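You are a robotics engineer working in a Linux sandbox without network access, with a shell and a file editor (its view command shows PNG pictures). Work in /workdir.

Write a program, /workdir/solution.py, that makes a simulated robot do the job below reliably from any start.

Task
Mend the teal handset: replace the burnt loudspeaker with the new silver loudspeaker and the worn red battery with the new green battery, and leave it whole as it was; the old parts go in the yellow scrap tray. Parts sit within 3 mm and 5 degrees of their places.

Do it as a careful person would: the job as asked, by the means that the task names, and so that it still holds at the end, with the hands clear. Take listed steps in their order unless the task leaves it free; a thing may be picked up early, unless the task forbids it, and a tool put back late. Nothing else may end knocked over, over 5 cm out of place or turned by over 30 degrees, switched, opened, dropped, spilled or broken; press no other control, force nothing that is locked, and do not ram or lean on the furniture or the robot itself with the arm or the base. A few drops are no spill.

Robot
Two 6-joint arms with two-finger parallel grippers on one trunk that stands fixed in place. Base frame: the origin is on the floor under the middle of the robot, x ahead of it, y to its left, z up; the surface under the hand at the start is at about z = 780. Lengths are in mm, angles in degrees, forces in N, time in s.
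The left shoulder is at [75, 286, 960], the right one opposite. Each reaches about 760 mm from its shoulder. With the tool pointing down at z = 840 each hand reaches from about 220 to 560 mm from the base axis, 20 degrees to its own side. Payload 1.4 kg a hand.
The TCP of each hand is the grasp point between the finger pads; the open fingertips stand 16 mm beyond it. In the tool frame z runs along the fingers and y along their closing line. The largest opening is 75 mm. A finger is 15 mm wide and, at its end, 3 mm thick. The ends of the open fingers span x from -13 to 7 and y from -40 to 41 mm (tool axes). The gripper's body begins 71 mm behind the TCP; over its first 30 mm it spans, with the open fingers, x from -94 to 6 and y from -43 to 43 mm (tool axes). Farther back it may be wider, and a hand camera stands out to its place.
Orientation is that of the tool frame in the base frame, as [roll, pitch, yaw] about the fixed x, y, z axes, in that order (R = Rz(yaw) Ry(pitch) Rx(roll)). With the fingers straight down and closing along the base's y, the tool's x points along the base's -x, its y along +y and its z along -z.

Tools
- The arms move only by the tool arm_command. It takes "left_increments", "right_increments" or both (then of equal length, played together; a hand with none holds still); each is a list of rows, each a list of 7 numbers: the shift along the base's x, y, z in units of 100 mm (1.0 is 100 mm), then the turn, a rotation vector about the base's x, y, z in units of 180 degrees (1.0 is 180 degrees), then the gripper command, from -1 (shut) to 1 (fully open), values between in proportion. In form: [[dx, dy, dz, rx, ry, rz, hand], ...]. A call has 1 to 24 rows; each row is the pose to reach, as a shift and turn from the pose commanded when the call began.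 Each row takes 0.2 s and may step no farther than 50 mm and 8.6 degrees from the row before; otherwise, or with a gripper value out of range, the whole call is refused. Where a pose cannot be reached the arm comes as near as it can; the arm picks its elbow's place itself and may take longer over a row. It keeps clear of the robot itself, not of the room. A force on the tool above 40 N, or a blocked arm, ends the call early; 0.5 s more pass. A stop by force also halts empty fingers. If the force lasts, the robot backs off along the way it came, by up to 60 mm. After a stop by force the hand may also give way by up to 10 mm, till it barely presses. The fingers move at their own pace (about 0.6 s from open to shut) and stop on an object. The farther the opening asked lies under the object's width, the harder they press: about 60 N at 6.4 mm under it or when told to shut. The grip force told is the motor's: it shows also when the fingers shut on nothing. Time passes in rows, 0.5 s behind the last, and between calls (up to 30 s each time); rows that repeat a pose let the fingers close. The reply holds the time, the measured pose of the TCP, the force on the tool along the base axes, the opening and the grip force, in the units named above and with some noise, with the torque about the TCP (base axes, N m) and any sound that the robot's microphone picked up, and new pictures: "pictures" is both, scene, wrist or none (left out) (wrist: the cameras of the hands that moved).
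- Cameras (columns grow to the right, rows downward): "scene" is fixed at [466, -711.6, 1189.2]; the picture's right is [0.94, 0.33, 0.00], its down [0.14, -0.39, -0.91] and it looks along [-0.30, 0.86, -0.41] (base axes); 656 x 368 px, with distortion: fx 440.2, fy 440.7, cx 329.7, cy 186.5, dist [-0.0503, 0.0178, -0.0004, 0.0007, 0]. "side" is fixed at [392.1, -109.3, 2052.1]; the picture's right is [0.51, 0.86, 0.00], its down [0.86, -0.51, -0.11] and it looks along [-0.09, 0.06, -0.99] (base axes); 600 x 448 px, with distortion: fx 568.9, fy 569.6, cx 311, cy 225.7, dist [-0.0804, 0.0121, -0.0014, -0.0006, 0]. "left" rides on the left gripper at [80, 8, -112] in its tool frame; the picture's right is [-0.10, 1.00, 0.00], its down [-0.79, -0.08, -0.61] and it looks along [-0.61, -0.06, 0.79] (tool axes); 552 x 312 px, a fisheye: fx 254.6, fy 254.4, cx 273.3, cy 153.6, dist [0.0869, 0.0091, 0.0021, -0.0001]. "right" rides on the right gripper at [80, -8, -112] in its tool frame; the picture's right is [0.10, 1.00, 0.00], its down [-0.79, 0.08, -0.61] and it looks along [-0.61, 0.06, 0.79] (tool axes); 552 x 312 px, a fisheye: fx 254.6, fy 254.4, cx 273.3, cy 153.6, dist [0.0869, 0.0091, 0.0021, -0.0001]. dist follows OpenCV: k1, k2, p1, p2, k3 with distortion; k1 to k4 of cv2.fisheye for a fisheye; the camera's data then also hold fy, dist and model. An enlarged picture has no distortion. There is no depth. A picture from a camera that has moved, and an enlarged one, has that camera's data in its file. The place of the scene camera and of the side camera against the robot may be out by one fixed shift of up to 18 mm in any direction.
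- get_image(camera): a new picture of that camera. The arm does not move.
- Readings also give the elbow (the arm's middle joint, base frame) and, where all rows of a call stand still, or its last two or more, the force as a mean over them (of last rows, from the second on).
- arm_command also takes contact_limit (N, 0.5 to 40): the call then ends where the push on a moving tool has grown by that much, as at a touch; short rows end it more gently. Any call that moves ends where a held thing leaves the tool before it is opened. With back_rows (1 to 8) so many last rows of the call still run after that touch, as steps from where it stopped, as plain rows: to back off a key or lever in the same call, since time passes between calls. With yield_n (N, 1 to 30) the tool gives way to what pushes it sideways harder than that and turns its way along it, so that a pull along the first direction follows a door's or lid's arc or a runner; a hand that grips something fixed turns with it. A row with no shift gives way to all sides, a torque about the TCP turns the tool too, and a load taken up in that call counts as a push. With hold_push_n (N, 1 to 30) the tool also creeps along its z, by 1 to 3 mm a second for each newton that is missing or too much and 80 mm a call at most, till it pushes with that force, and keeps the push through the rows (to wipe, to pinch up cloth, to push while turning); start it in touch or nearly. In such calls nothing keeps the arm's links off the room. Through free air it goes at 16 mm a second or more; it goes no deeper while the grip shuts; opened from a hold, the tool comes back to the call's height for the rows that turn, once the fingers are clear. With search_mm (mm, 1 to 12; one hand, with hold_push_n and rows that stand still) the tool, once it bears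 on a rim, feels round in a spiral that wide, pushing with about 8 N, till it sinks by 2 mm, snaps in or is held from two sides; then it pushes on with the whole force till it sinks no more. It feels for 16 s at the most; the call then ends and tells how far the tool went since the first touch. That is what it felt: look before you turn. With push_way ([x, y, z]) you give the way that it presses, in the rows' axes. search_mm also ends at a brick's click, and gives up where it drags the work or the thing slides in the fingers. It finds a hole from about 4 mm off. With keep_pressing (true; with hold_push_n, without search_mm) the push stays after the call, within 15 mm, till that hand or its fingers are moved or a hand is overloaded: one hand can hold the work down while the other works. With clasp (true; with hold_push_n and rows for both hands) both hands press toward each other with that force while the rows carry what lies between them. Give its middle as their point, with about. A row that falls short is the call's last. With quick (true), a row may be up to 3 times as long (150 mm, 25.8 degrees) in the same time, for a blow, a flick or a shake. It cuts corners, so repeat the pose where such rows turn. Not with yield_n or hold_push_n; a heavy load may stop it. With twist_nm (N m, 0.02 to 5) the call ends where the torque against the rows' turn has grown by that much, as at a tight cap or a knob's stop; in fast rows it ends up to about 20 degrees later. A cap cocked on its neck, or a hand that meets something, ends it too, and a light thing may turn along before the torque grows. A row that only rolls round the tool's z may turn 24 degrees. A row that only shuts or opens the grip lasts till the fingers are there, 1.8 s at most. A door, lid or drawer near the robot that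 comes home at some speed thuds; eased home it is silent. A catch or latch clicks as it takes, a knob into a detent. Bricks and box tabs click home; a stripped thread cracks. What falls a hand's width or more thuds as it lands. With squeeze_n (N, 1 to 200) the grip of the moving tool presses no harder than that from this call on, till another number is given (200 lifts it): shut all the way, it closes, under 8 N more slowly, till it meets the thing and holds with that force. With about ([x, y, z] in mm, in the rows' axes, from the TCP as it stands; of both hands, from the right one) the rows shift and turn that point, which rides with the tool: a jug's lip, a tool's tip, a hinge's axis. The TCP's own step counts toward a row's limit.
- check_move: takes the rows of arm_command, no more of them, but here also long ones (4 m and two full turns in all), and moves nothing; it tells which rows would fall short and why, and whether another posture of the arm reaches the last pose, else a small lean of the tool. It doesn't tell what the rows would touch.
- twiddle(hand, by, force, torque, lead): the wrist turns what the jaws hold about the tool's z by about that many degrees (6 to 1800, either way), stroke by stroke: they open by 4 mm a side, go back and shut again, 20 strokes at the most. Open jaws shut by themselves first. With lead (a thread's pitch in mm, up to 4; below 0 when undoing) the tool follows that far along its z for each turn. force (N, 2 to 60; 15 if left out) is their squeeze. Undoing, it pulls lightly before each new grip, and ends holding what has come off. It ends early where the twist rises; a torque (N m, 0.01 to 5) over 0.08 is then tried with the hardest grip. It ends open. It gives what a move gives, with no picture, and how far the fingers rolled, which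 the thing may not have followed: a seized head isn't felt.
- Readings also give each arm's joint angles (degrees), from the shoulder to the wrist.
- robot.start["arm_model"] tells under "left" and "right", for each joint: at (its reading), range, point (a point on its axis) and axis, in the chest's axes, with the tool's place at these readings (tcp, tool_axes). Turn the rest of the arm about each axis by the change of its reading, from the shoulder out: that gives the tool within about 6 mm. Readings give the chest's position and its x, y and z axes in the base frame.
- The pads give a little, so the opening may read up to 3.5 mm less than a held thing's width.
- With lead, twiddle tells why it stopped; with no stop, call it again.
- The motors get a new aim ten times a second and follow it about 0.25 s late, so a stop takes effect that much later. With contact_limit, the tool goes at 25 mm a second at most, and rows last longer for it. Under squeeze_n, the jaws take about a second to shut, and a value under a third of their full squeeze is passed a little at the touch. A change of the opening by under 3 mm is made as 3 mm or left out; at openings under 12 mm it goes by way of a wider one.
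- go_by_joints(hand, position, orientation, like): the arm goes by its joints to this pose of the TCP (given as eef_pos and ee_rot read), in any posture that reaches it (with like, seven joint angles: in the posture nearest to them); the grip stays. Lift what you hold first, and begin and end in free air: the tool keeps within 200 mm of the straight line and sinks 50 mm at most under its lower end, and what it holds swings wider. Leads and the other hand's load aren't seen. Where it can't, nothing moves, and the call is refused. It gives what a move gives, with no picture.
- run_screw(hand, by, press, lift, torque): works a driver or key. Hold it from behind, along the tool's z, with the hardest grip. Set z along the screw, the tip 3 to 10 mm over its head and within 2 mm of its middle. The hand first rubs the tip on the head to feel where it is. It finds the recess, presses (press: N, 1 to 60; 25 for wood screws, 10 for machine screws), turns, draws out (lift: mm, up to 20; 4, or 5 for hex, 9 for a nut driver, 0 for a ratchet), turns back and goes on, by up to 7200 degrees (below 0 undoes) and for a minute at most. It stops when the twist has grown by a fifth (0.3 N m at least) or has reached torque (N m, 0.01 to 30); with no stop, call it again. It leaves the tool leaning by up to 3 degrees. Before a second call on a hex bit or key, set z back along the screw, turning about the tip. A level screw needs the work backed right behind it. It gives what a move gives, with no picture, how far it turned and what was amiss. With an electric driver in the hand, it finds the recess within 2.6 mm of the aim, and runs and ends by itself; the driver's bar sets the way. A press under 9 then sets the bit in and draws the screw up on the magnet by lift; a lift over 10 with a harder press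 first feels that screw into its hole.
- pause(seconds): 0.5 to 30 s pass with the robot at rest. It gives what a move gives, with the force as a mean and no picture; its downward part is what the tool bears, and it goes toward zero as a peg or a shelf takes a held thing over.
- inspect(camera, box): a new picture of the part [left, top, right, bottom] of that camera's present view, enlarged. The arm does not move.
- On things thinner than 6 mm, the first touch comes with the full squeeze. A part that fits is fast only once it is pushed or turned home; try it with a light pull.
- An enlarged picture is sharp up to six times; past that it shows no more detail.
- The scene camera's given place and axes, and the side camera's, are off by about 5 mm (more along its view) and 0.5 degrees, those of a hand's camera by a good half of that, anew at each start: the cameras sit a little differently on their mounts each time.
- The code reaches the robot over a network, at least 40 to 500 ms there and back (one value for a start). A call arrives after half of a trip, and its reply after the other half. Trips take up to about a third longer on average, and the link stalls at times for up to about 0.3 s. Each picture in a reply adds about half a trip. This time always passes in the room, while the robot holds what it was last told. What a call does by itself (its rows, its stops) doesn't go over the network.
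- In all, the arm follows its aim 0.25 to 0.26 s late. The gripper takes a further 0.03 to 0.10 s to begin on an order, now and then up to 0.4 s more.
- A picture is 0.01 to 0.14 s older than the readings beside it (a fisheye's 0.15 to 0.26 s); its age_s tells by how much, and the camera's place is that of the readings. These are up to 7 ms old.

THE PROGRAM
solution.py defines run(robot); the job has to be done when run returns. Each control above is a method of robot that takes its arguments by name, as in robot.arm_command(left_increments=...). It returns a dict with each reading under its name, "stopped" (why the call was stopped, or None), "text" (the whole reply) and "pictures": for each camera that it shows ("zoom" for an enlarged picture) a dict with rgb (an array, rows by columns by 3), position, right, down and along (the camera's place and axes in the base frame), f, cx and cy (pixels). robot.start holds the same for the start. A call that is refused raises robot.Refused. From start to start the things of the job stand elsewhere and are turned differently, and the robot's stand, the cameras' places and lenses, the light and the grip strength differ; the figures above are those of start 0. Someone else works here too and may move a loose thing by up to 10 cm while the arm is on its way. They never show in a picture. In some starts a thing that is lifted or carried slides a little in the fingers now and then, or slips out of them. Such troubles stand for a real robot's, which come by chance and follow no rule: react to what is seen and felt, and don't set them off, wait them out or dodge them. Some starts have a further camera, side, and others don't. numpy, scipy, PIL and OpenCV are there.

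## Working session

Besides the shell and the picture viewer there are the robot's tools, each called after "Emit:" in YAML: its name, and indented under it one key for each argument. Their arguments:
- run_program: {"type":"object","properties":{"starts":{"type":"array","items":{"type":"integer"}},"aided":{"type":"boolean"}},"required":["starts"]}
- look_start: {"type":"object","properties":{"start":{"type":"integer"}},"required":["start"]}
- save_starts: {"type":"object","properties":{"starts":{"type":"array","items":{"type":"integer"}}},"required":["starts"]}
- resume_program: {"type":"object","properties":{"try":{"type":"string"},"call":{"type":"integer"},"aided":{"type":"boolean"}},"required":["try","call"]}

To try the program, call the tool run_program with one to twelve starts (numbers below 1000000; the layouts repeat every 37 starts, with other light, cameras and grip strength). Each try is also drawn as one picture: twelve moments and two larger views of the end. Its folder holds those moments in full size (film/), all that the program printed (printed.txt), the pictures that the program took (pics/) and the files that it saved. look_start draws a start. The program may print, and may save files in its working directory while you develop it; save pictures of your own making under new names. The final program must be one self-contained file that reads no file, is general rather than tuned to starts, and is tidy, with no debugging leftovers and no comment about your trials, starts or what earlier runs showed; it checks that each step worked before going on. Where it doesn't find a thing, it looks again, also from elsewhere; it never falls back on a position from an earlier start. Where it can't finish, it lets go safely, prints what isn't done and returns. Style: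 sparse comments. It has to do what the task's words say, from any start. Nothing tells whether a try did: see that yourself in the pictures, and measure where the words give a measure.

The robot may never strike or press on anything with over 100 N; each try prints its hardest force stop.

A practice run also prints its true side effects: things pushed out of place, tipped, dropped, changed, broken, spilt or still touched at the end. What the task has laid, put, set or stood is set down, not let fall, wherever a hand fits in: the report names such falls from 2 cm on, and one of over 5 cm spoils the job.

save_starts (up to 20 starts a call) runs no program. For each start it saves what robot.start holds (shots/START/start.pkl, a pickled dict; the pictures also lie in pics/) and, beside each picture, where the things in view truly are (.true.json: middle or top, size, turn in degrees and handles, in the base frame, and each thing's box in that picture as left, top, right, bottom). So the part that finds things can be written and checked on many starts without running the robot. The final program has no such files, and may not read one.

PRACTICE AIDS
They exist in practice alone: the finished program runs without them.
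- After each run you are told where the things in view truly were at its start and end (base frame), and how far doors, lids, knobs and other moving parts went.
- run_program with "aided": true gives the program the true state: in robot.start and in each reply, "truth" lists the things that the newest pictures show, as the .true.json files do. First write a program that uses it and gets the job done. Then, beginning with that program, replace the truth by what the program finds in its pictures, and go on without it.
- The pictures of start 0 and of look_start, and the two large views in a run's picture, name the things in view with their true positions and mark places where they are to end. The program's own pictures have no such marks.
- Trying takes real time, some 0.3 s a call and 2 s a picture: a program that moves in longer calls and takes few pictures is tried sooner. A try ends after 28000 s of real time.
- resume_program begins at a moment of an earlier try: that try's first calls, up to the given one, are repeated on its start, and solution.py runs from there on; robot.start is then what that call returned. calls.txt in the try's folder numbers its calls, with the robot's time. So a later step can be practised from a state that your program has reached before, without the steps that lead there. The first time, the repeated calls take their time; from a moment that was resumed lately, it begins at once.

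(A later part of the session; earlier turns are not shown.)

Emit:
run_program:
  starts: [12,13,22,7,16,17]

```text
start 12: the program ran to its end; ended at 650 s after 548 calls; force stops 0; side effects: none; picture: runs/043_start12/film.png
truly, at the start (base frame, mm): silver loudspeaker middle [442.0, -59.0, 797.0], turned -65.0 degrees; green battery middle [466.0, -112.0, 797.0], turned -65.0 degrees; teal handset middle [460.0, 100.0, 797.0], turned -90.0 degrees; inner frame middle [460.0, 100.0, 805.0], turned -90.0 degrees; teal cover middle [460.0, 100.0, 809.0], turned -90.0 degrees; yellow scrap tray top [455.0, 290.0, 784.0], turned -90.0 degrees; yellow scrap tray middle [455.0, 290.0, 790.0], turned -90.0 degrees; steel phone holder middle [460.0, 100.0, 789.0], turned -90.0 degrees; soldering iron middle [615.0, 226.0, 811.0], turned 0.0 degrees; speaker board middle [575.0, 100.0, 781.0], turned -90.0 degrees; iron rest middle [615.0, 235.0, 800.0], turned -90.0 degrees; spares block middle [452.0, -94.0, 787.0], turned -65.0 degrees; iron cord middle [602.0, 498.0, 786.0]
truly, at the end (base frame, mm): silver loudspeaker middle [466.0, 142.0, 800.0], turned -92.0 degrees; green battery middle [466.0, 91.0, 806.0], turned -90.0 degrees; teal handset middle [466.0, 100.0, 797.0], turned -90.0 degrees; inner frame middle [466.0, 100.0, 805.0], turned -91.0 degrees; teal cover middle [466.0, 100.0, 809.0], turned -91.0 degrees; burnt loudspeaker middle [456.0, 331.0, 787.0], turned -90.0 degrees; worn red battery middle [455.0, 273.0, 787.0], turned -90.0 degrees; yellow scrap tray top [455.0, 290.0, 784.0], turned -90.0 degrees; yellow scrap tray middle [455.0, 290.0, 790.0], turned -90.0 degrees; iron cord middle [602.0, 498.0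, 786.0]; soldering iron middle [615.0, 226.0, 811.0], turned 0.0 degrees
truly, parts that move: top drawer slides from 0 (shut) to 273 (open) mm: 0 at the start, 0 to 0 on the way, 0 at the end
The handset is mended and the old parts are in the scrap tray.

start 13: the program ran to its end; ended at 777 s after 771 calls; force stops 0; side effects: none; picture: runs/043_start13/film.png
truly, at the start (base frame, mm): silver loudspeaker middle [538.0, -230.0, 797.0], turned -84.0 degrees; green battery middle [545.0, -288.0, 797.0], turned -84.0 degrees; teal handset middle [460.0, -50.0, 797.0], turned -90.0 degrees; inner frame middle [460.0, -50.0, 805.0], turned -90.0 degrees; teal cover middle [460.0, -50.0, 809.0], turned -90.0 degrees; yellow scrap tray top [455.0, 140.0, 784.0], turned -90.0 degrees; steel phone holder middle [460.0, -50.0, 789.0], turned -90.0 degrees; yellow scrap tray middle [455.0, 140.0, 790.0], turned -90.0 degrees; spares block middle [536.0, -266.0, 787.0], turned -84.0 degrees; speaker board middle [575.0, -50.0, 781.0], turned -90.0 degrees; soldering iron middle [615.0, 76.0, 811.0], turned 0.0 degrees; iron rest middle [615.0, 85.0, 800.0], turned -90.0 degrees
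truly, at the end (base frame, mm): silver loudspeaker middle [461.0, -8.0, 800.0], turned -91.0 degrees; green battery middle [461.0, -59.0, 806.0], turned -90.0 degrees; teal handset middle [460.0, -50.0, 797.0], turned -90.0 degrees; inner frame middle [460.0, -50.0, 805.0], turned -90.0 degrees; teal cover middle [460.0, -50.0, 809.0], turned -90.0 degrees; burnt loudspeaker middle [455.0, 184.0, 787.0], turned -91.0 degrees; worn red battery middle [453.0, 130.0, 787.0], turned -90.0 degrees; yellow scrap tray top [455.0, 140.0, 784.0], turned -90.0 degrees; spares block middle [536.0, -266.0, 787.0], turned -84.0 degrees; iron cord middle [602.0, 348.0, 786.0]; yellow scrap tray middle [455.0, 140.0, 790.0], turned -90.0 degrees
truly, parts that move: station heat knob turns from -120 (shut) to 120 (open) degrees: -120 at the start, -120 to -120 on the way, -120 at the end; top drawer slides from 0 (shut) to 273 (open) mm: 0 at the start, 0 to 0 on the way, 0 at the end
Trying again: the silver loudspeaker did not go in.
The handset is mended and the old parts are in the scrap tray.

start 22: the program ran to its end; ended at 831 s after 820 calls; force stops 0; side effects: none; picture: runs/043_start22/film.png
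truly, at the start (base frame, mm): silver loudspeaker middle [461.0, -280.0, 797.0], turned -69.0 degrees; green battery middle [482.0, -334.0, 797.0], turned -69.0 degrees; teal handset middle [410.0, -100.0, 797.0], turned -90.0 degrees; inner frame middle [410.0, -100.0, 805.0], turned -90.0 degrees; teal cover middle [410.0, -100.0, 809.0], turned -90.0 degrees; yellow scrap tray top [405.0, 90.0, 784.0], turned -90.0 degrees; yellow scrap tray middle [405.0, 90.0, 790.0], turned -90.0 degrees; steel phone holder middle [410.0, -100.0, 789.0], turned -90.0 degrees; soldering iron middle [565.0, 26.0, 811.0], turned 0.0 degrees; speaker board middle [525.0, -100.0, 781.0], turned -90.0 degrees; iron rest middle [565.0, 35.0, 800.0], turned -90.0 degrees; spares block middle [469.0, -316.0, 787.0], turned -69.0 degrees; iron cord middle [552.0, 298.0, 786.0]
truly, at the end (base frame, mm): silver loudspeaker middle [410.0, -58.0, 800.0], turned -90.0 degrees; green battery middle [410.0, -109.0, 806.0], turned -90.0 degrees; teal handset middle [410.0, -100.0, 797.0], turned -90.0 degrees; inner frame middle [410.0, -100.0, 805.0], turned -90.0 degrees; teal cover middle [410.0, -100.0, 809.0], turned -90.0 degrees; burnt loudspeaker middle [405.0, 135.0, 787.0], turned -90.0 degrees; worn red battery middle [406.0, 73.0, 787.0], turned -91.0 degrees; yellow scrap tray top [405.0, 90.0, 784.0], turned -90.0 degrees; spares block middle [469.0, -316.0, 787.0], turned -69.0 degrees; iron cord middle [552.0, 298.0, 786.0]; SIM adapter middle [632.0, 323.0, 781.0], turned 4.0 degrees; steel phone holder middle [410.0, -100.0, 789.0], turned -90.0 degrees; yellow scrap tray middle [405.0, 90.0, 790.0], turned -90.0 degrees
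Trying again: the silver loudspeaker did not go in.
Trying again: the silver loudspeaker did not go in.
Trying again: the inner frame is not where it was.
Trying again: the inner frame has been moved.
The handset is mended and the old parts are in the scrap tray.

start 7: the program ran to its end; ended at 610 s after 576 calls; force stops 0; side effects: none; picture: runs/043_start7/film.png
truly, at the start (base frame, mm): silver loudspeaker middle [410.0, -139.0, 797.0], turned -104.0 degrees; green battery middle [396.0, -195.0, 797.0], turned -104.0 degrees; teal handset middle [410.0, 50.0, 797.0], turned -90.0 degrees; inner frame middle [410.0, 50.0, 805.0], turned -90.0 degrees; teal cover middle [410.0, 50.0, 809.0], turned -90.0 degrees; yellow scrap tray top [405.0, 240.0, 784.0], turned -90.0 degrees; steel phone holder middle [410.0, 50.0, 789.0], turned -90.0 degrees; yellow scrap tray middle [405.0, 240.0, 790.0], turned -90.0 degrees; spares block middle [396.0, -173.0, 787.0], turned -104.0 degrees; speaker board middle [525.0, 50.0, 781.0], turned -90.0 degrees; soldering iron middle [565.0, 176.0, 811.0], turned 0.0 degrees; iron rest middle [565.0, 185.0, 800.0], turned -90.0 degrees
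truly, at the end (base frame, mm): silver loudspeaker middle [410.0, 91.0, 800.0], turned -90.0 degrees; green battery middle [410.0, 40.0, 806.0], turned -90.0 degrees; teal handset middle [410.0, 49.0, 797.0], turned -90.0 degrees; inner frame middle [410.0, 49.0, 805.0], turned -90.0 degrees; teal cover middle [410.0, 49.0, 809.0], turned -90.0 degrees; burnt loudspeaker middle [406.0, 283.0, 787.0], turned -90.0 degrees; worn red battery middle [405.0, 227.0, 787.0], turned -90.0 degrees; yellow scrap tray top [405.0, 240.0, 784.0], turned -90.0 degrees; yellow scrap tray middle [405.0, 240.0, 790.0], turned -90.0 degrees; iron cord middle [552.0, 448.0, 786.0]; spares block middle [396.0, -173.0, 787.0], turned -104.0 degrees; SIM adapter middle [632.0, 473.0, 781.0], turned 4.0 degrees; soldering iron middle [565.0, 176.0, 811.0], turned 0.0 degrees; plastic card middle [666.0, 506.0, 780.0], turned -178.0 degrees; iron rest middle [565.0, 185.0, 800.0], turned -90.0 degrees
truly, parts that move: top drawer slides from 0 (shut) to 273 (open) mm: 0 at the start, 0 to 0 on the way, 0 at the end
The handset is mended and the old parts are in the scrap tray.

start 16: the program ran to its end; ended at 707 s after 513 calls; force stops 1, the hardest at 40 N; side effects: none; picture: runs/043_start16/film.png
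truly, at the start (base frame, mm): silver loudspeaker middle [455.0, -215.0, 797.0], turned -67.0 degrees; green battery middle [477.0, -269.0, 797.0], turned -67.0 degrees; teal handset middle [410.0, -50.0, 797.0], turned -90.0 degrees; inner frame middle [410.0, -50.0, 805.0], turned -90.0 degrees; teal cover middle [410.0, -50.0, 809.0], turned -90.0 degrees; yellow scrap tray top [405.0, 140.0, 784.0], turned -90.0 degrees; yellow scrap tray middle [405.0, 140.0, 790.0], turned -90.0 degrees; steel phone holder middle [410.0, -50.0, 789.0], turned -90.0 degrees; soldering iron middle [565.0, 76.0, 811.0], turned 0.0 degrees; speaker board middle [525.0, -50.0, 781.0], turned -90.0 degrees; iron rest middle [565.0, 85.0, 800.0], turned -90.0 degrees; spares block middle [463.0, -251.0, 787.0], turned -67.0 degrees; brass wool middle [675.0, 50.0, 794.0]
truly, at the end (base frame, mm): silver loudspeaker middle [410.0, -8.0, 800.0], turned -90.0 degrees; green battery middle [410.0, -59.0, 806.0], turned -90.0 degrees; teal handset middle [410.0, -50.0, 797.0], turned -90.0 degrees; inner frame middle [410.0, -50.0, 805.0], turned -90.0 degrees; teal cover middle [410.0, -50.0, 809.0], turned -90.0 degrees; burnt loudspeaker middle [406.0, 185.0, 787.0], turned -90.0 degrees; worn red battery middle [406.0, 133.0, 787.0], turned -90.0 degrees; yellow scrap tray top [405.0, 140.0, 784.0], turned -90.0 degrees; spares block middle [463.0, -251.0, 787.0], turned -67.0 degrees; iron cord middle [552.0, 348.0, 786.0]; yellow scrap tray middle [405.0, 140.0, 790.0], turned -90.0 degrees; SIM adapter middle [632.0, 373.0, 781.0], turned 4.0 degrees; station heat knob middle [649.0, 364.0, 807.0], turned to -120.0 degrees (shut -120.0, open 120.0)
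truly, parts that move: station heat knob turns from -120 (shut) to 120 (open) degrees: -120 at the start, -120 to -120 on the way, -120 at the end; top drawer slides from 0 (shut) to 273 (open) mm: 0 at the start, 0 to 0 on the way, 0 at the end
The handset is mended and the old parts are in the scrap tray.

start 17: the program ran to its end; ended at 501 s after 455 calls; force stops 0; side effects: none; picture: runs/043_start17/film.png
truly, at the start (base frame, mm): silver loudspeaker middle [302.0, -215.0, 797.0], turned -113.0 degrees; green battery middle [279.0, -268.0, 797.0], turned -113.0 degrees; teal handset middle [360.0, -50.0, 797.0], turned -90.0 degrees; inner frame middle [360.0, -50.0, 805.0], turned -90.0 degrees; teal cover middle [360.0, -50.0, 809.0], turned -90.0 degrees; yellow scrap tray top [355.0, 140.0, 784.0], turned -90.0 degrees; spares block middle [282.0, -245.0, 787.0], turned -113.0 degrees; yellow scrap tray middle [355.0, 140.0, 790.0], turned -90.0 degrees; steel phone holder middle [360.0, -50.0, 789.0], turned -90.0 degrees; soldering iron middle [515.0, 76.0, 811.0], turned 0.0 degrees; speaker board middle [475.0, -50.0, 781.0], turned -90.0 degrees; iron rest middle [515.0, 85.0, 800.0], turned -90.0 degrees; yellow cloth middle [661.0, -284.0, 783.0], its own corners [[580.0, -212.0, 787.0], [590.0, -359.0, 783.0], [737.0, -354.0, 784.0], [724.0, -211.0, 783.0]], 100% lying open; brass wool middle [625.0, 50.0, 794.0]; brass wool pot middle [625.0, 50.0, 795.0], turned -90.0 degrees; iron cord middle [502.0, 348.0, 786.0]
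truly, at the end (base frame, mm): silver loudspeaker middle [360.0, -9.0, 800.0], turned -90.0 degrees; green battery middle [360.0, -60.0, 806.0], turned -90.0 degrees; teal handset middle [360.0, -51.0, 797.0], turned -90.0 degrees; inner frame middle [360.0, -51.0, 805.0], turned -90.0 degrees; teal cover middle [360.0, -51.0, 809.0], turned -90.0 degrees; burnt loudspeaker middle [356.0, 175.0, 787.0], turned -91.0 degrees; worn red battery middle [355.0, 132.0, 787.0], turned -90.0 degrees; yellow scrap tray top [355.0, 140.0, 784.0], turned -90.0 degrees; spares block middle [282.0, -245.0, 787.0], turned -113.0 degrees; iron cord middle [502.0, 348.0, 786.0]; SIM adapter middle [582.0, 373.0, 781.0], turned 4.0 degrees; yellow scrap tray middle [355.0, 140.0, 790.0], turned -90.0 degrees; station heat knob middle [599.0, 364.0, 807.0], turned to -120.0 degrees (shut -120.0, open 120.0); plastic card middle [616.0, 406.0, 780.0], turned -178.0 degrees; sticker film middle [628.0, 454.0, 781.0], turned -166.0 degrees; soldering station middle [638.0, 344.0, 805.0], turned -148.0 degrees
truly, parts that move: station heat knob turns from -120 (shut) to 120 (open) degrees: -120 at the start, -120 to -120 on the way, -120 at the end
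The handset is mended and the old parts are in the scrap tray.
```

```bash
cd /workdir && ls && wc -l src/*.py dev/*.py && cat b.sh pre.sh x.sh
```

```text
__pycache__
b.sh
camtool.py
dev
mont.py
ov.py
pics
pre.sh
runs
shots
solution.py
src
src_old1
start0
x.sh
   295 src/a_core.py
   100 src/b_models.py
   266 src/c_hand.py
   504 src/d_job.py
    27 dev/align.py
    33 dev/arms.py
   105 dev/ba.py
    20 dev/ba2.py
    26 dev/cond.py
   111 dev/debug.py
     7 dev/e1.py
    26 dev/e10.py
    19 dev/e11.py
    17 dev/e12.py
    25 dev/e13.py
    17 dev/e14.py
    16 dev/e15.py
    19 dev/e16.py
    16 dev/e17.py
     7 dev/e18.py
    18 dev/e19.py
    17 dev/e2.py
    11 dev/e3.py
    20 dev/e4.py
    15 dev/e5.py
     6 dev/e6.py
    26 dev/e7.py
    23 dev/e8.py
    68 dev/e9.py
    25 dev/fing.py
    25 dev/fing2.py
    11 dev/k2.py
    23 dev/k3.py
    29 dev/kin.py
    72 dev/lib0.py
    75 dev/lib1.py
   102 dev/m0.py
    41 dev/meas.py
    15 dev/orth.py
    20 dev/reg.py
    20 dev/show.py
    11 dev/t1.py
     8 dev/t2.py
    14 dev/t3.py
    23 dev/t4.py
    12 dev/t5.py
     4 dev/t6.py
   106 dev/vis0.py
  2496 total
#!/bin/bash
# ./b.sh ['python statements']  : development build
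cd /workdir; cat src/*.py dev/debug.py > solution.py; echo "$1" >> solution.py; python3 -m py_compile solution.py
#!/bin/bash
# context before each PRINT Trying: pre.sh run n
grep -n -B${2:-6} "PRINT Trying" runs/$1/log.txt | cut -c1-${3:-215}
#!/bin/bash
cd /workdir; cat src/*.py dev/debug.py $1 > /tmp/x_$$.py; shift; python3 /tmp/x_$$.py "$@"
```

```bash
cd /workdir && cat src/c_hand.py
```

```text
# ---------------------------------------------------------------- hands

CARRY = 43
STILL = np.zeros(6)


class Hand:
    """One arm. Its `pose` is that of the middle between the fingers' flat ends."""

    def __init__(self, robot, side):
        self.robot, self.side = robot, side
        self.sign = 1 if side == 'left' else -1
        self.offset, self.bend, self.tip = np.eye(4), np.eye(4), shift(z=16)
        self.grip, self.settled, self.resting, self.helping = 1.0, True, False, False
        self.load, self.held, self.stuck, self.pushed = None, None, False, np.zeros(3)
        self.seen_low = 0.0
        self.read(robot.start)
        self.aim, self.samples = self.tool, 1
        arm = robot.start['arm_model'][side]
        used = [j for j, (low, high) in enumerate(arm['range']) if high > low]
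        self.axes, self.points, self.home_angles, self.limits = (
            np.array(arm[key], float)[used] for key in ('axis', 'point', 'at', 'range'))
        self.home = pose(np.transpose(arm['tool_axes']), arm['tcp'])
        self.chest = np.array(robot.start['chest position'])
        self.eye = View(robot.start['pictures'][side])
        self.mount = inv(self.tool) @ self.eye.camera

    def read(self, reply):
        axes = Rotation.from_euler('xyz', reply[self.side + '_ee_rot'], degrees=True).as_matrix()
        self.tool = pose(axes, reply[self.side + '_eef_pos'])
        self.force = np.array(reply[self.side + '_wrist_force'])
        self.opening = reply[self.side + '_opening']
        return reply

    @property
    def frame(self):
        """The tool's pose with the known errors of the readings taken out."""
        return self.offset @ self.tool @ self.bend

    @property
    def pose(self):
        return self.frame @ self.tip

    def reading_for(self, goal):
        return inv(self.offset) @ goal @ inv(self.bend @ self.tip)

    def straighten(self, seen, yaw):
        """Learn the wrist's error from a level thing, and return where that thing then is."""
        wrist = self.frame @ shift(z=-150)
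        swing = moved(wrist, np.r_[0, 0, 0, rotvec(turn(z=yaw) @ inv(seen))]) @ inv(wrist)
        self.bend = self.bend @ inv(self.frame) @ swing @ self.frame
        return swing @ seen

    def play(self, rows, **options):
        """Rows of shift (mm) and turn (degrees) from the pose commanded now."""
        sent = [[float(v) for v in (*np.divide(row[:3], 100), *np.divide(row[3:], 180), self.grip)] for row in rows]
        reply = self.read(self.robot.arm_command(**{self.side + '_increments': sent}, **options))
        self.resting = False
        if reply['stopped'] or 'out of reach' in reply['text']:
            self.aim, self.samples = self.tool, 0
        else:
            self.aim = moved(self.aim, rows[-1])
        self.settled = False
        self.check_load()
        return reply

    def check_load(self):
        part = self.load
        if part:
            part.pose = self.pose @ inv(self.held)
            if self.opening < part.width - 4:
                part.pose = part.pose if self.stuck else part.lying(part.pose)
                self.load, self.stuck = None, False
                raise Trouble(f'the {part.name} slipped out of the fingers')

    def settle(self):
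        """Wait till the arm has come to rest."""
        for _ in range(0 if self.settled else 5):
            before = self.tool
            self.read(self.robot.pause(seconds=0.5))
            if norm(difference(before, self.tool) * (1, 1, 1, 3, 3, 3)) < 0.8:
                break
        self.settled = True
        self.check_load()

    def move(self, goal, step=35.0):
        """Go through free air. The joints stick and slip, so the commanded pose is averaged over moves."""
        way = difference(self.aim, self.reading_for(goal))
        count = int(np.clip(np.ceil(max(norm(way[:3]) / step, norm(way[3:]) / 7.5)), 1, 24))
        if self.play([way * (k + 1) / count for k in range(count)])['stopped']:
            raise Trouble(f'the {self.side} hand was stopped on its way')
        self.settle()
        lag = difference(self.aim, self.tool)
        self.samples = 1 if norm(lag[:3]) > 5 else min(self.samples + 1, 3)
        self.aim = moved(self.aim, lag / self.samples)

    def nudge(self, way, rows=2, **options):
        """Shift the commanded pose, also against what the hand touches."""
        return self.play([np.r_[np.multiply(way, min(1, (k + 1) / rows)), 0, 0, 0] for k in range(rows + 1)], **options)

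    def clear_height(self):
        if self.load:
            return TABLE + CARRY + self.held[2, 3] - self.load.bottom
        return TABLE + 70

    def rise(self):
        lack = self.clear_height() - self.pose[2, 3]
        if lack > 4:
            self.move(shift(z=lack) @ self.pose, step=10 if self.load else 25)

    def travel(self, goal):
        """Go over the things on the table to the goal, or to the clear height above it."""
        self.rise()
        goal = shift(z=max(0, self.clear_height() - goal[2, 3])) @ goal
        for _ in range(2):
            if norm(difference(self.pose, goal)) > 4:
                self.move(goal, step=20 if self.load else 35)

    def rest(self):
        if not self.resting:
            self.travel(shift(260, 480 * self.sign, TABLE + 170) @ self.grasp(0, 0, 0, 30))
            self.resting = True

    def open(self, width):
        self.grip = float(np.clip(width / 37.5 - 1, -1, 1))
        self.play([STILL] * 2)

    def close_on(self, part):
        """Grip a part; where the fingers catch on its wider seat, try a little higher."""
        for _ in range(3):
            self.grip = -1.0
            self.play([STILL] * 3, squeeze_n=part.squeeze)
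            excess = self.opening - part.width
            if abs(excess) < 1.3:
                self.load, self.seen_low = part, 0.0
                return
            self.open(part.spread)
            if excess < 0:
                break
            self.nudge((0, 0, 1))
        raise Trouble(f'the grip on the {part.name} was not right')

    def touch_down(self):
        """Sink till what the hand holds stands on something."""
        for _ in range(5):
            before = self.pose[2, 3]
            if self.nudge((0, 0, -24), 12, contact_limit=10)['stopped'] and before - self.pose[2, 3] < 2:
                return
            if self.pose[2, 3] < TABLE - 20:
                break
        raise Trouble('nothing to set the part down on')

    def release(self):
        part, self.load, self.stuck = self.load, None, False
        self.open(part.spread)
        self.rise()

    def push(self, way, force, depth):
        """Press on step by step, up to a force or a snap, and tell whether it snapped."""
        while norm(self.pushed) < depth:
            reply = self.nudge(way)
            self.pushed = np.zeros(3) if reply['stopped'] else self.pushed + way
            if 'snap' in reply['text']:
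                return True
            if reply['stopped'] or 'out of reach' in reply['text'] or self.force[2] > force:
                break
        return False

    def pull(self, force):
        """Pull upwards step by step, up to a force, and tell whether the load came free."""
        start = self.pose[2, 3]
        while self.stuck and self.pushed[2] < 40 and self.pose[2, 3] < start + 9:
            reply = self.nudge((0, 0, 2.5))
            self.pushed = np.zeros(3) if reply['stopped'] else self.pushed + (0, 0, 2.5)
            if 'pop' in reply['text'] or (self.pose[2, 3] > start + 5 and abs(self.force[2]) < 5):
                self.stuck, self.pushed = False, np.zeros(3)
            elif reply['stopped'] or -self.force[2] > force:
                break
        self.ease()
        return not self.stuck

    def ease(self):
        """Take back the push or pull."""
        back, self.pushed = -self.pushed * (0.85, 0.85, 1), np.zeros(3)
        if back.any():
            self.nudge(back, int(norm(back) / 6) + 1)
            self.aim, self.samples = self.tool, 0

    def view(self, picture):
        view = View(picture)
        view.camera = self.frame @ inv(self.tool) @ view.camera
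        self.hide_in(view)
        return view

    def hide_in(self, view):
        view.hidden += [apply(inv(view.camera) @ self.pose, solid) for solid in finger_solids(self.opening)]

    def look_around(self):
        return self.view(self.robot.get_image(camera=self.side)['pictures'][self.side])

    def look(self, points, margin=14):
        """An enlarged picture of these points."""
        self.settle()
        u = self.eye.pixels(apply(inv(self.frame @ self.mount), points))
        margin = np.maximum(margin, 36 - np.ptp(u, axis=0) / 2)
        low = np.clip(u.min(0) - margin, 0, self.eye.size - 40)
        high = np.clip(u.max(0) + margin, low + 40, self.eye.size)
        return self.view(self.robot.inspect(camera=self.side, box=[float(v) for v in (*low, *high)])['pictures']['zoom'])

    def raised(self, part, T, rise):
        """A part's pose, slid along the camera's line of sight till it is so much higher."""
        ray = (self.frame @ self.mount)[:3, 3] - apply(T, part.middle)
        return shift(*(ray * rise / ray[2])) @ T

    def find_tips(self, axes, background):
        """Measure where the fingertips are for the camera, against a plain teal spot."""
        ray = axes @ (-0.55, 0, 0.83)
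        self.move(pose(axes, background + ray * 22 / ray[2]) @ shift(x=5))
        self.open(24)
        view = self.look(apply(self.pose, [(x, y, 0) for x in (-22, 18) for y in (-25, 25)]), 0)
        view.hidden = []
        found = max((fit(view, pad_edges(self.opening), self.pose @ shift(x=x), (60, 40, 30, 20, 10, 6, 3), stiff=100)
                     for x in (-9, -3, 3)), key=merit)
        tip = inv(self.frame) @ found.pose
        if found.share < 0.75 or norm(tip[:3, 3] - (0, 0, 16)) > 15:
            raise Trouble(f'the {self.side} fingertips were not made out')
        self.tip = shift(*tip[:3, 3])

    def grasp(self, y, z, lean, yaw=0):
        """Pose of the fingers across a part, with their lowest corner at z. They lean away from the camera."""
        above = shift(0, y, z + 5.3 * np.sin(np.radians(lean))) @ turn(z=self.sign * (yaw - 90)) @ DOWN
        return above @ shift(x=-min(0.3 * lean, 2.4)) @ turn(y=-lean)

    def angles(self, tool):
        """The joint angles at which the tool reads this pose, or None."""
        goal, q = shift(*-self.chest) @ tool, np.array([30.0, 45, 70, 60, 90, -45])
        for _ in range(25):
            T, lines = np.eye(4), []
            for axis, point, angle in zip(self.axes, self.points, q - self.home_angles):
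                lines.append((T[:3, :3] @ axis, apply(T, point)))
                spin = cv2.Rodrigues(axis * np.radians(angle))[0]
                T = T @ pose(spin, point - spin @ point)
            T = T @ self.home
            miss = difference(T, goal) * (1, 1, 1, 3, 3, 3)
            if norm(miss) < 0.5:
                return q
            axes, points = np.array(lines).transpose(1, 0, 2)
            J = np.c_[np.radians(np.cross(axes, T[:3, 3] - points)), 3 * axes].T
            q = q + np.linalg.solve(J.T @ J + 0.05 * np.eye(len(q)), J.T @ miss).clip(-15, 15)
        return None

    def reaches(self, goal, spare=0):
        """Whether the arm takes this pose with its elbow bent and its joints, as read and in truth, off their stops."""
        for tool, slack in ((goal @ inv(self.tip), 8 + spare), (self.reading_for(goal), 4)):
            q = self.angles(tool)
            if q is None or q[2] < 38 or (q < self.limits[:, 0] + slack).any() or (q > self.limits[:, 1] - slack).any():
                return False
        return True

    def lean_for(self, places, y, z, yaw=0, most=40, spare=0):
        """The least lean with which a part can be gripped at all these places, and lifted."""
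        for lean in range(0, most + 1, 2):
            if all(self.reaches(shift(z=h) @ place @ self.grasp(y, z, lean, yaw), spare) for h in (30, 0) for place in places):
                return lean
        return None
```

```bash
cd /workdir && cat src/d_job.py
```

```text
# ---------------------------------------------------------------- things

class Thing:
    """Something to be found, and the pose at which it was last seen."""

    def __init__(self, name, edges, solid, mark, ends=1):
        self.name, self.edges, self.solid, self.mark = name, edges, solid, mark
        self.ends = ends  # 2 if the edges tell its ends apart, 0 if it is round
        self.bottom, self.middle = solid[:, 2].min(), (solid.min(0) + solid.max(0)) / 2
        self.grip = (0, 25)
        self.pose = None

    def lying(self, T):
        """The pose flat on the table below this one."""
        x, y, _ = apply(T, self.middle)
        return shift(x, y, TABLE - self.bottom) @ turn(z=yaw_of(T)) @ shift(*-self.middle[:2])

    def away(self, start, end):
        """Shift of its middle and turn from one pose to another, in the axes of the first."""
        return np.r_[apply(inv(start) @ end, self.middle) - self.middle, rotvec(inv(start) @ end)]


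class Part(Thing):
    """Something to be gripped. `width` is the opening read in the grip, `entry` the height above its seat at
    which it starts to go in. The right hand fits a long part by `right_y`, to keep the handset's end in view."""

    def __init__(self, name, edges, solid, mark, ends, grip, width, spread, squeeze, entry, lean, press=None, right_y=None):
        super().__init__(name, edges, solid, mark, ends)
        self.grip, self.width, self.spread, self.squeeze = grip, width, spread, squeeze
        self.entry, self.lean, self.press = entry, lean, press
        self.right_y = grip[0] if right_y is None else right_y


def battery(colour):
    return Part(f'{colour} battery', battery_edges(colour), BATTERY_SOLID, Mark(colour, 42, 61, (0, -9, 29)), ends=2,
                grip=(-9, 25.4), width=41, spread=52, squeeze=60, entry=8, lean=20)


SOCKET_RIM = 2.25


def speaker(name, edges, colour):
    return Part(f'{name} loudspeaker', edges, SPEAKER_SOLID, Mark(colour, 12.3, 12.3, (0, 42, 23)), ends=0,
                grip=(42, 20.3), width=18.7, spread=32, squeeze=30, entry=SOCKET_RIM - 0.5, lean=10)


# ---------------------------------------------------------------- the job

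Plan = namedtuple('Plan', 'lean yaw y hand goal')
TRIES = 8
FREE_SPOTS = ((-105, 200), (-105, 60), (-105, -50), (-5, 335), (-105, 340))


class Job:
    def __init__(self, robot):
        self.robot = robot
        self.hands = [Hand(robot, 'left'), Hand(robot, 'right')]
        self.cover = Part('cover', COVER, COVER_SOLID, Mark('teal', 55, 127, (0, 0, 33)), ends=2,
                          grip=(12, 26), width=54, spread=66, squeeze=60, entry=7, lean=30, press=33, right_y=-12)
        self.frame = Part('inner frame', FRAME + WELL, FRAME_SOLID, Mark('light', 41, 60, (0, -9, 23)), ends=2,
                          grip=(12, 25.8), width=48.6, spread=64, squeeze=60, entry=2, lean=30, press=23, right_y=-31)
        self.red, self.green = battery('red'), battery('green')
        self.burnt, self.silver = speaker('burnt', BURNT, 'red'), speaker('silver', SILVER, 'gold')
        self.parts = [self.cover, self.frame, self.red, self.green, self.burnt, self.silver]
        self.tray = Thing('scrap tray', TRAY, TRAY_SOLID, Mark('gold', 100, 130, (0, 0, 18)))
        self.tray.grip = (15, 25)
        self.handset = Thing('handset', CLOSED, HOLDER_SOLID, self.cover.mark)
        self.inside = [self.burnt, self.frame, self.red, self.cover]
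        self.block = None

    def other(self, hand):
        return self.hands[hand is self.hands[0]]

    def loose(self):
        return [part for part in self.parts if part not in self.inside and part.pose is not None]

    def on_handset(self, part, place):
        return norm(part.away(self.handset.pose, place)[:2]) < 25

    def set_inside(self, parts):
        """Note what the handset holds, from the bottom up, and so what it looks like."""
        self.inside, handset = parts, self.handset
        if self.cover in parts:
            handset.edges, handset.mark = CLOSED, self.cover.mark
        elif self.frame in parts:
            handset.edges = FRAMED + (WELL if parts[-1] is self.frame else parts[-1].edges)
            handset.mark = parts[-1].mark
        else:
            handset.edges, handset.mark = BARE + (parts[-1].edges if parts else []), Mark('teal', 54, 126, (0, 0, 21))

    # ------------------------------------------------------------ seeing

    def see(self, hand, thing, guess):
        """The pose of a thing that is near the guess, or None."""
        view = hand.look(apply(guess, thing.solid))
        self.other(hand).hide_in(view)
        if thing not in self.parts:
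            for part in self.loose():
                if part is not self.other(hand).load and (abs(apply(inv(guess) @ part.pose, part.middle)[:2]) < (60, 100)).all():
                    view.hidden.append(apply(inv(view.camera) @ part.pose, part.solid))
        yaws = (-6, -3, 0, 3, 6) if thing.ends else (0,)
        found = match(view, thing.edges, guess, yaws)
        if found.share < 0.85 and thing.ends == 2 and thing is not hand.load:
            reverse = shift(*thing.mark.middle) @ turn(z=180) @ shift(*np.negative(thing.mark.middle))
            found = max(found, match(view, thing.edges, guess @ reverse, yaws), key=merit)
        height = apply(found.pose, thing.solid)[:, 2].min() - TABLE
        if found.share > 0.72 and found.count > 25 and -20 < height < CARRY + 25:
            return found.pose
        return None

    def hints(self, views, thing, near, reach):
        """Poses that the colours in the pictures suggest for a thing, turned as little as may be."""
        found = [patch for view in views for patch in patches(view, thing.mark, apply(near, thing.mark.middle), reach)[:3]]
        for _, T in sorted(found, key=lambda patch: patch[0]):
            angle = (yaw_of(T) - yaw_of(near) + 90) % 180 - 90 if thing.ends else 0
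            yield shift(*T[:3, 3]) @ turn(z=yaw_of(near) + angle) @ shift(*np.negative(thing.mark.middle))

    def spot(self, hand, thing, near):
        """Look for a thing from where the hand is, and note its pose."""
        seen = self.see(hand, thing, near)
        if seen is None:
            hints = self.hints([hand.look_around()], thing, levelled(near), 170)
            seen = next((T for T in (self.see(hand, thing, hint) for hint in hints) if T is not None), None)
        if seen is not None:
            thing.pose = seen
        return seen is not None

    def places(self, thing):
        """Where to look for a thing, the likeliest place first."""
        pictures = self.robot.start['pictures']
        if thing.pose is None:
            centre = shift(430, 0) if self.handset.pose is None else self.handset.pose
            near, reach = thing.lying(centre @ shift(*-thing.middle)), 300
            yield from self.hints([View(picture) for picture in pictures.values()], thing, near, reach)
        else:
            near, reach = levelled(thing.pose), 160
            yield thing.pose
        views = [View(self.robot.get_image(camera=name)['pictures'][name]) for name in ('side', 'scene') if name in pictures]
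        yield from self.hints(views, thing, near, reach)
        for angle in np.radians((90, 270, 180, 0, 135, 225, 45, 315)):
            yield shift(0.65 * reach * np.cos(angle), 0.65 * reach * np.sin(angle)) @ near

    def go_over(self, hand, thing, place):
        """Bring an empty hand to where its camera has a good view of a place, if it reaches that far."""
        above = shift(*apply(place, (0, thing.grip[0], 0))[:2], TABLE + 55) @ turn(z=np.clip(yaw_of(place), -35, 35))
        for yaw, most in ((0, 24), (45, 40)):
            lean = hand.lean_for([above], 0, 0, yaw, most, spare=3)
            if lean is not None:
                self.other(hand).rest()
                hand.grip = 1.0
                hand.travel(above @ hand.grasp(0, 0, lean, yaw) @ shift(z=-30))
                return True
        return False

    def handiest(self, thing, place):
        """The hands, the one that works most upright at a place first."""
        leans = {hand: hand.lean_for([place], *thing.grip) for hand in self.hands}
        return sorted(self.hands, key=lambda hand: (90 if leans[hand] is None else leans[hand]) + 5 * hand.resting)

    def find(self, thing, hands=None):
        """Find a thing with the first of the hands that gets there, and return that hand."""
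        tried = []
        for place in self.places(thing):
            at = apply(place, thing.middle)
            if all(norm(at - other) > 40 for other in tried):
                tried.append(at)
                hand = next((hand for hand in hands or self.handiest(thing, place) if self.go_over(hand, thing, place)), None)
                if hand and self.spot(hand, thing, place):
                    return hand
        raise Trouble(f'the {thing.name} was not found')

    def follow(self, hand, thing):
        """Measure a thing again that should be where it was."""
        hand.settle()
        seen = self.see(hand, thing, thing.pose)
        if seen is None or norm(thing.away(thing.pose, seen)) > 18:
            raise Trouble(f'the {thing.name} is not where it was')
        if thing is hand.load:
            seen = hand.raised(thing, seen, hand.seen_low)
            hand.held = inv(seen) @ hand.pose
        thing.pose = seen

    def misfit(self, hand, part):
        """How far a part is from its seat in the handset."""
        self.follow(hand, part)
        self.follow(hand, self.handset)
        miss = part.away(self.handset.pose, part.pose)
        if not part.ends and part is not hand.load:  # a small disc's bearing is seen well, its distance is not
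            miss = part.away(self.handset.pose, hand.raised(part, part.pose, -miss[2]))
        return miss

    # ------------------------------------------------------------ getting ready

    def calibrate(self, hand):
        """Learn a hand's errors from the closed handset, which lies level."""
        known = self.handset.pose
        self.find(self.handset, [hand])
        self.go_over(hand, self.handset, self.handset.pose)
        self.follow(hand, self.handset)
        seen = self.handset.pose
        agrees = known is not None and norm(self.handset.away(seen, known)) < 35
        seen = hand.straighten(seen, yaw_of(known if agrees else seen))
        true = self.handset.pose = self.handset.lying(known if agrees else seen)
        hand.offset = shift(*difference(seen, true)[:3]) @ hand.offset
        for yaw, most in ((0, 24), (45, 44)):
            lean = hand.lean_for([true], -22 + 20 * hand.sign, 45, yaw, most)
            if lean is not None:
                return hand.find_tips((true @ hand.grasp(0, 0, lean, yaw))[:3, :3], apply(true, (0, -22, 33)))
        raise Trouble(f'the {hand.side} hand does not reach the handset')

    def find_spares(self):
        self.find(self.green)
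        self.block = apply(self.green.pose, BLOCK_SOLID)
        self.silver.pose = self.green.pose @ shift(y=6.8)

    # ------------------------------------------------------------ taking and laying

    def free_spots(self, part):
        """Poses for a part on the table, clear of the other things."""
        others = [thing for thing in self.loose() + [self.tray, self.handset] if thing is not part]
        taken = [self.block] + [apply(thing.pose, thing.solid) for thing in others]
        spots = [part.lying(shift(x, y) @ self.handset.pose @ shift(*-part.middle)) for x, y in FREE_SPOTS]
        return [spot for spot in spots if not any(overlap(apply(spot, part.solid), solid) for solid in taken)]

    def plan(self, part, start, goals):
        """How a part is moved most upright to one of the goals, or None."""
        plans = []
        for goal, hand, yaw in product(goals, self.hands, (0,) if part.ends else (0, 30)):
            y = part.right_y if hand.sign < 0 and self.on_handset(part, goal) else part.grip[0]
            lean = hand.lean_for([start, goal], y, part.grip[1], yaw)
            if lean is not None:
                plans.append(Plan(lean, yaw, y, hand, goal))
        return min(plans, key=lambda plan: max(plan.lean, part.lean - 16) + plan.yaw / 10, default=None)

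    def fetch(self, part, goals):
        """Take a part with a hand that can bring it to one of the goals, by way of the table if that is better."""
        start = self.handset.pose if part in self.inside else part.pose
        plan = self.plan(part, start, goals)
        if plan is None or plan.lean > part.lean:
            relays = [(self.plan(part, start, [spot]), self.plan(part, spot, goals)) for spot in self.free_spots(part)]
            first, second = min(filter(all, relays), key=lambda legs: legs[0].lean + legs[1].lean, default=(None, None))
            if first and (plan is None or (first if part in self.inside else second).lean < plan.lean - 6):
                self.take(part, first, deeper=2 * (part is self.silver))
                self.lay(first.hand, first.goal)
                plan = second
        if plan is None:
            self.find(self.handset if part in self.inside else part)
            raise Trouble(f'the {part.name} is out of reach')
        self.take(part, plan)
        return plan.hand, plan.goal

    def take(self, part, plan, deeper=0):
        hand, thing = plan.hand, self.handset if part in self.inside else part
        expected = thing.pose
        if self.find(thing, [hand, self.other(hand)]) is not hand or norm(thing.away(expected, thing.pose)[:2]) > 30:
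            raise Trouble(f'the {thing.name} has been moved')
        hand.grip = part.spread / 37.5 - 1
        self.reach(hand, thing, hand.grasp(plan.y, part.grip[1] - deeper, plan.lean, plan.yaw))
        hand.close_on(part)
        part.pose, hand.held = thing.pose, inv(thing.pose) @ hand.pose
        self.set_inside([other for other in self.inside if other is not part])
        if part.press and self.on_handset(part, part.pose):
            self.pull_off(hand)
        hand.rise()
        self.follow(hand, part)

    def reach(self, hand, thing, grasp):
        """Bring the fingers down round a thing, looking again at each height."""
        stages = [(30, 6, 15), (11, 3, 4), (0, 2.5, 0.65)]
        for k in range(14):
            height, aside, below = stages[0]
            hand.move(thing.pose @ shift(z=height) @ grasp, step=4 + height)
            self.follow(hand, thing)
            miss = (inv(thing.pose) @ hand.pose)[:3, 3] - grasp[:3, 3]
            if norm(miss[:2]) < aside and abs(miss[2] - height) < below + 0.07 * k:
                stages.pop(0)
                if not stages:
                    return
            elif height < 30 and norm(miss[:2]) > 7:
                break
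        raise Trouble(f'the fingers did not get round the {thing.name}')

    def hold_down(self, hand, force):
        """Press the holder onto the table with shut fingers, coming in low under the other arm."""
        at = self.handset.pose[:3, 3]
        room = np.clip(min((norm((at - hand.chest - hand.points[0])[:2]) - 395) / 90, (at[0] - 345) / 70), 0, 1)
        bearing = turn(z=-hand.sign * (18 + 22 * room))
        press = shift(-35, -10 * hand.sign, 12) @ bearing @ turn(y=-42 - 13 * room) @ hand.grasp(0, 0, 0)
        hand.grip, hand.helping = -1.0, True
        hand.travel(self.handset.pose @ press @ shift(z=-75))
        seen = self.see(hand, Thing('holder', FROM_THE_SIDE, HOLDER_SOLID, None), self.handset.pose)
        if seen is None:
            raise Trouble('the holder was not made out')
        hand.move(seen @ shift(z=14) @ press @ shift(z=-10))
        hand.move(seen @ shift(z=4) @ press, step=6)
        if norm((inv(seen) @ hand.pose - press)[:2, 3]) < 6:
            hand.push(np.array([0, 0, -8.0]), force, 8)
            hand.push((seen @ bearing)[:3, :3] @ (-2.7, 0, -5.4), force, 70)
        if hand.force[2] < force / 2:
            raise Trouble('the holder could not be held down')

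    def pull_off(self, hand):
        """Pull a part off its catches; the other hand helps where the holder's weight is not enough."""
        hand.stuck = True
        if not hand.pull(11):
            helper = self.other(hand)
            self.hold_down(helper, 16)
            if not hand.pull(36):
                raise Trouble(f'the {hand.load.name} did not come off')
            self.stand_back(helper)

    def stand_back(self, helper):
        helper.ease()
        helper.helping = False
        helper.move(shift(z=8) @ helper.pose @ shift(z=-70), step=20)
        helper.rest()

    def lay(self, hand, place):
        hand.travel(place @ hand.held)
        hand.move(shift(z=10) @ place @ hand.held, step=10)
        hand.touch_down()
        hand.release()

    def carry_over(self, hand, thing, place):
        """Carry the load over a place on a thing, and measure both."""
        for _ in range(3):
            expected = thing.pose
            hand.travel(expected @ place @ hand.held)
            self.follow(hand, hand.load)
            if not self.spot(hand, thing, expected):
                break
            if norm(thing.away(expected, thing.pose)[:2]) < 15:
                return
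        raise Trouble(f'the {thing.name} is not where it was')

    def let_go(self):
        """Get both hands free and clear of the work, with what they held set down."""
        for hand in self.hands:
            if hand.helping:
                self.stand_back(hand)
        for hand in self.hands:
            hand.ease()
            if hand.stuck:
                hand.release()
            elif hand.load:
                part = hand.load
                spots = [spot for spot in self.free_spots(part) if hand.reaches(spot @ hand.held)] or [part.lying(part.pose)]
                self.lay(hand, min(spots, key=lambda spot: norm(part.away(part.pose, spot)[:2])))
            hand.rise()

    # ------------------------------------------------------------ steps

    def park(self, part):
        self.lay(*self.fetch(part, self.free_spots(part)))

    def in_tray(self, part):
        self.find(part, [self.find(self.tray)])
        x, y, z = apply(inv(self.tray.pose) @ part.pose, part.middle)
        return abs(x) < 40 and abs(y) < 55 and z < 18

    def discard(self, part, y):
        if part not in self.inside and self.in_tray(part):
            return
        place = shift(0, y, 4 - part.bottom) @ shift(*-part.middle[:2])
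        hand, _ = self.fetch(part, [self.tray.pose @ place])
        self.carry_over(hand, self.tray, place)
        self.lay(hand, self.tray.pose @ place)
        if not self.in_tray(part):
            raise Trouble(f'the {part.name} is not in the tray')

    def install(self, part):
        if norm(part.away(self.handset.pose, part.pose)[:2]) > 8 or not self.entered(self.find(part), part):
            hand, _ = self.fetch(part, [self.handset.pose])
            self.carry_over(hand, self.handset, np.eye(4))
            self.insert(hand, part)
            hand.release()
            part.pose = self.handset.pose
        self.seat(part)
        self.set_inside(self.inside + [part])

    def entered(self, hand, part):
        miss = self.misfit(hand, part)
        return norm(miss[:2]) < 1.6 and miss[2] < part.entry - 0.4 and norm(miss[3:]) < (3 if part.ends else 5)

    def gauge(self, hand, part):
        """Stand a loudspeaker on the rim of its socket, to learn how far its height is misjudged."""
        for height in (11, 6):
            hand.move(self.handset.pose @ shift(x=-4.5, z=height) @ hand.held, step=4)
            miss = self.misfit(hand, part)
        hand.nudge((0, 0, SOCKET_RIM - 5 - miss[2]), 5)
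        miss = self.misfit(hand, part)
        if 2.5 < norm(miss[:2]) < 9 and abs(miss[2] - SOCKET_RIM) < 3:
            hand.seen_low += SOCKET_RIM - miss[2]
        hand.nudge((0, 0, 10), 4)
        self.misfit(hand, part)

    def insert(self, hand, part):
        """Line the part up over its seat, feel it in and take it down."""
        hover = part.entry + 3
        for _ in range(3):
            if not part.ends:
                self.gauge(hand, part)
            for height in (hover + 6, hover, hover, hover, hover):
                hand.move(self.handset.pose @ shift(z=height) @ hand.held, step=4)
                miss = self.misfit(hand, part)
                if height == hover and (abs(miss[:2]) < 0.7).all():
                    break
            hand.nudge(self.handset.pose[:3, :3] @ (0, 0, part.entry - 4.5 - miss[2]), 5)
            if not self.entered(hand, part):
                hand.play(spiral(3.5))
                if not self.entered(hand, part):
                    hand.nudge((0, 0, 10), 4)
                    continue
            hand.nudge((0, 0, -max(0, part.entry - 2)), 4)
            return
        raise Trouble(f'the {part.name} did not go in')

    def seat(self, part):
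        """Check that a part lies in its seat, and press it home if it snaps in."""
        hand = self.find(part)
        if not self.entered(hand, part):
            raise Trouble(f'the {part.name} does not lie in its seat')
        snapped = False
        for y in (0, 0, 20, -30) if part.press else ():
            lean = hand.lean_for([self.handset.pose], y, part.press)
            if lean is None:
                continue
            hand.grip = -1.0
            for height in (15, 2):
                hand.move(self.handset.pose @ hand.grasp(y, part.press + 1 + height, lean), step=height + 5)
            snapped = hand.push(self.handset.pose[:3, :3] @ (0, 0, -3), 45, 60)
            hand.ease()
            hand.rise()
            if snapped:
                break
        if part.press:
            self.find(part, [hand])
        miss = self.misfit(hand, part)
        if norm(miss[:2]) > 2 or miss[2] > (0.5 if part.press and not snapped else 1.5):
            raise Trouble(f'the {part.name} is not home')

    def stand_clear(self):
        self.let_go()
        for hand in self.hands:
            hand.rest()

    def persist(self, step, *arguments):
        """Do a step, starting it afresh from what is seen whenever it goes wrong."""
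        for attempt in range(TRIES):
            try:
                if attempt:
                    self.let_go()
                return step(*arguments)
            except (Trouble, self.robot.Refused) as trouble:
                print(f'Trying again: {trouble}.')
        raise Trouble(f'it failed {TRIES} times')

    def steps(self):
        left, right = self.hands
        return [
            ('look at the handset with the right hand', self.calibrate, right),
            ('find the spare parts', self.find_spares),
            ('look at the handset with the left hand', self.calibrate, left),
            ('find the scrap tray', self.find, self.tray),
            ('take the cover off', self.park, self.cover),
            ('scrap the red battery', self.discard, self.red, -15),
            ('take the inner frame off', self.park, self.frame),
            ('scrap the burnt loudspeaker', self.discard, self.burnt, 38),
            ('fit the silver loudspeaker', self.install, self.silver),
            ('fit the inner frame', self.install, self.frame),
            ('fit the green battery', self.install, self.green),
            ('fit the cover', self.install, self.cover),
            ('check that the red battery is still in the tray', self.discard, self.red, -15),
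            ('check that the burnt loudspeaker is still in the tray', self.discard, self.burnt, 38),
        ]


def overlap(a, b, gap=6):
    return (a.min(0) < b.max(0) + gap)[:2].all() and (b.min(0) < a.max(0) + gap)[:2].all()


def spiral(radius, count=22, turns=2.5):
    """Rows that wind outwards and come back to the middle."""
    share = np.arange(1, count + 1) / count
    reach = radius * np.minimum(1, np.minimum(2 * share, 8 * (1 - share)))
    angle = 2 * np.pi * turns * share
    return [np.r_[r * np.cos(a), r * np.sin(a), 0, 0, 0, 0] for r, a in zip(reach, angle)] + [STILL] * 2


def run(robot):
    job = Job(robot)
    steps = job.steps()
    try:
        while steps:
            job.persist(*steps[0][1:])
            steps.pop(0)
        print('The handset is mended and the old parts are in the scrap tray.')
    except Trouble as trouble:
        print(f'Stopped, as {trouble}. Not done: ' + '; '.join(step[0] for step in steps) + '.')
    try:
        job.persist(job.stand_clear)
    except Trouble:
        print('Not done: take the hands clear.')
```

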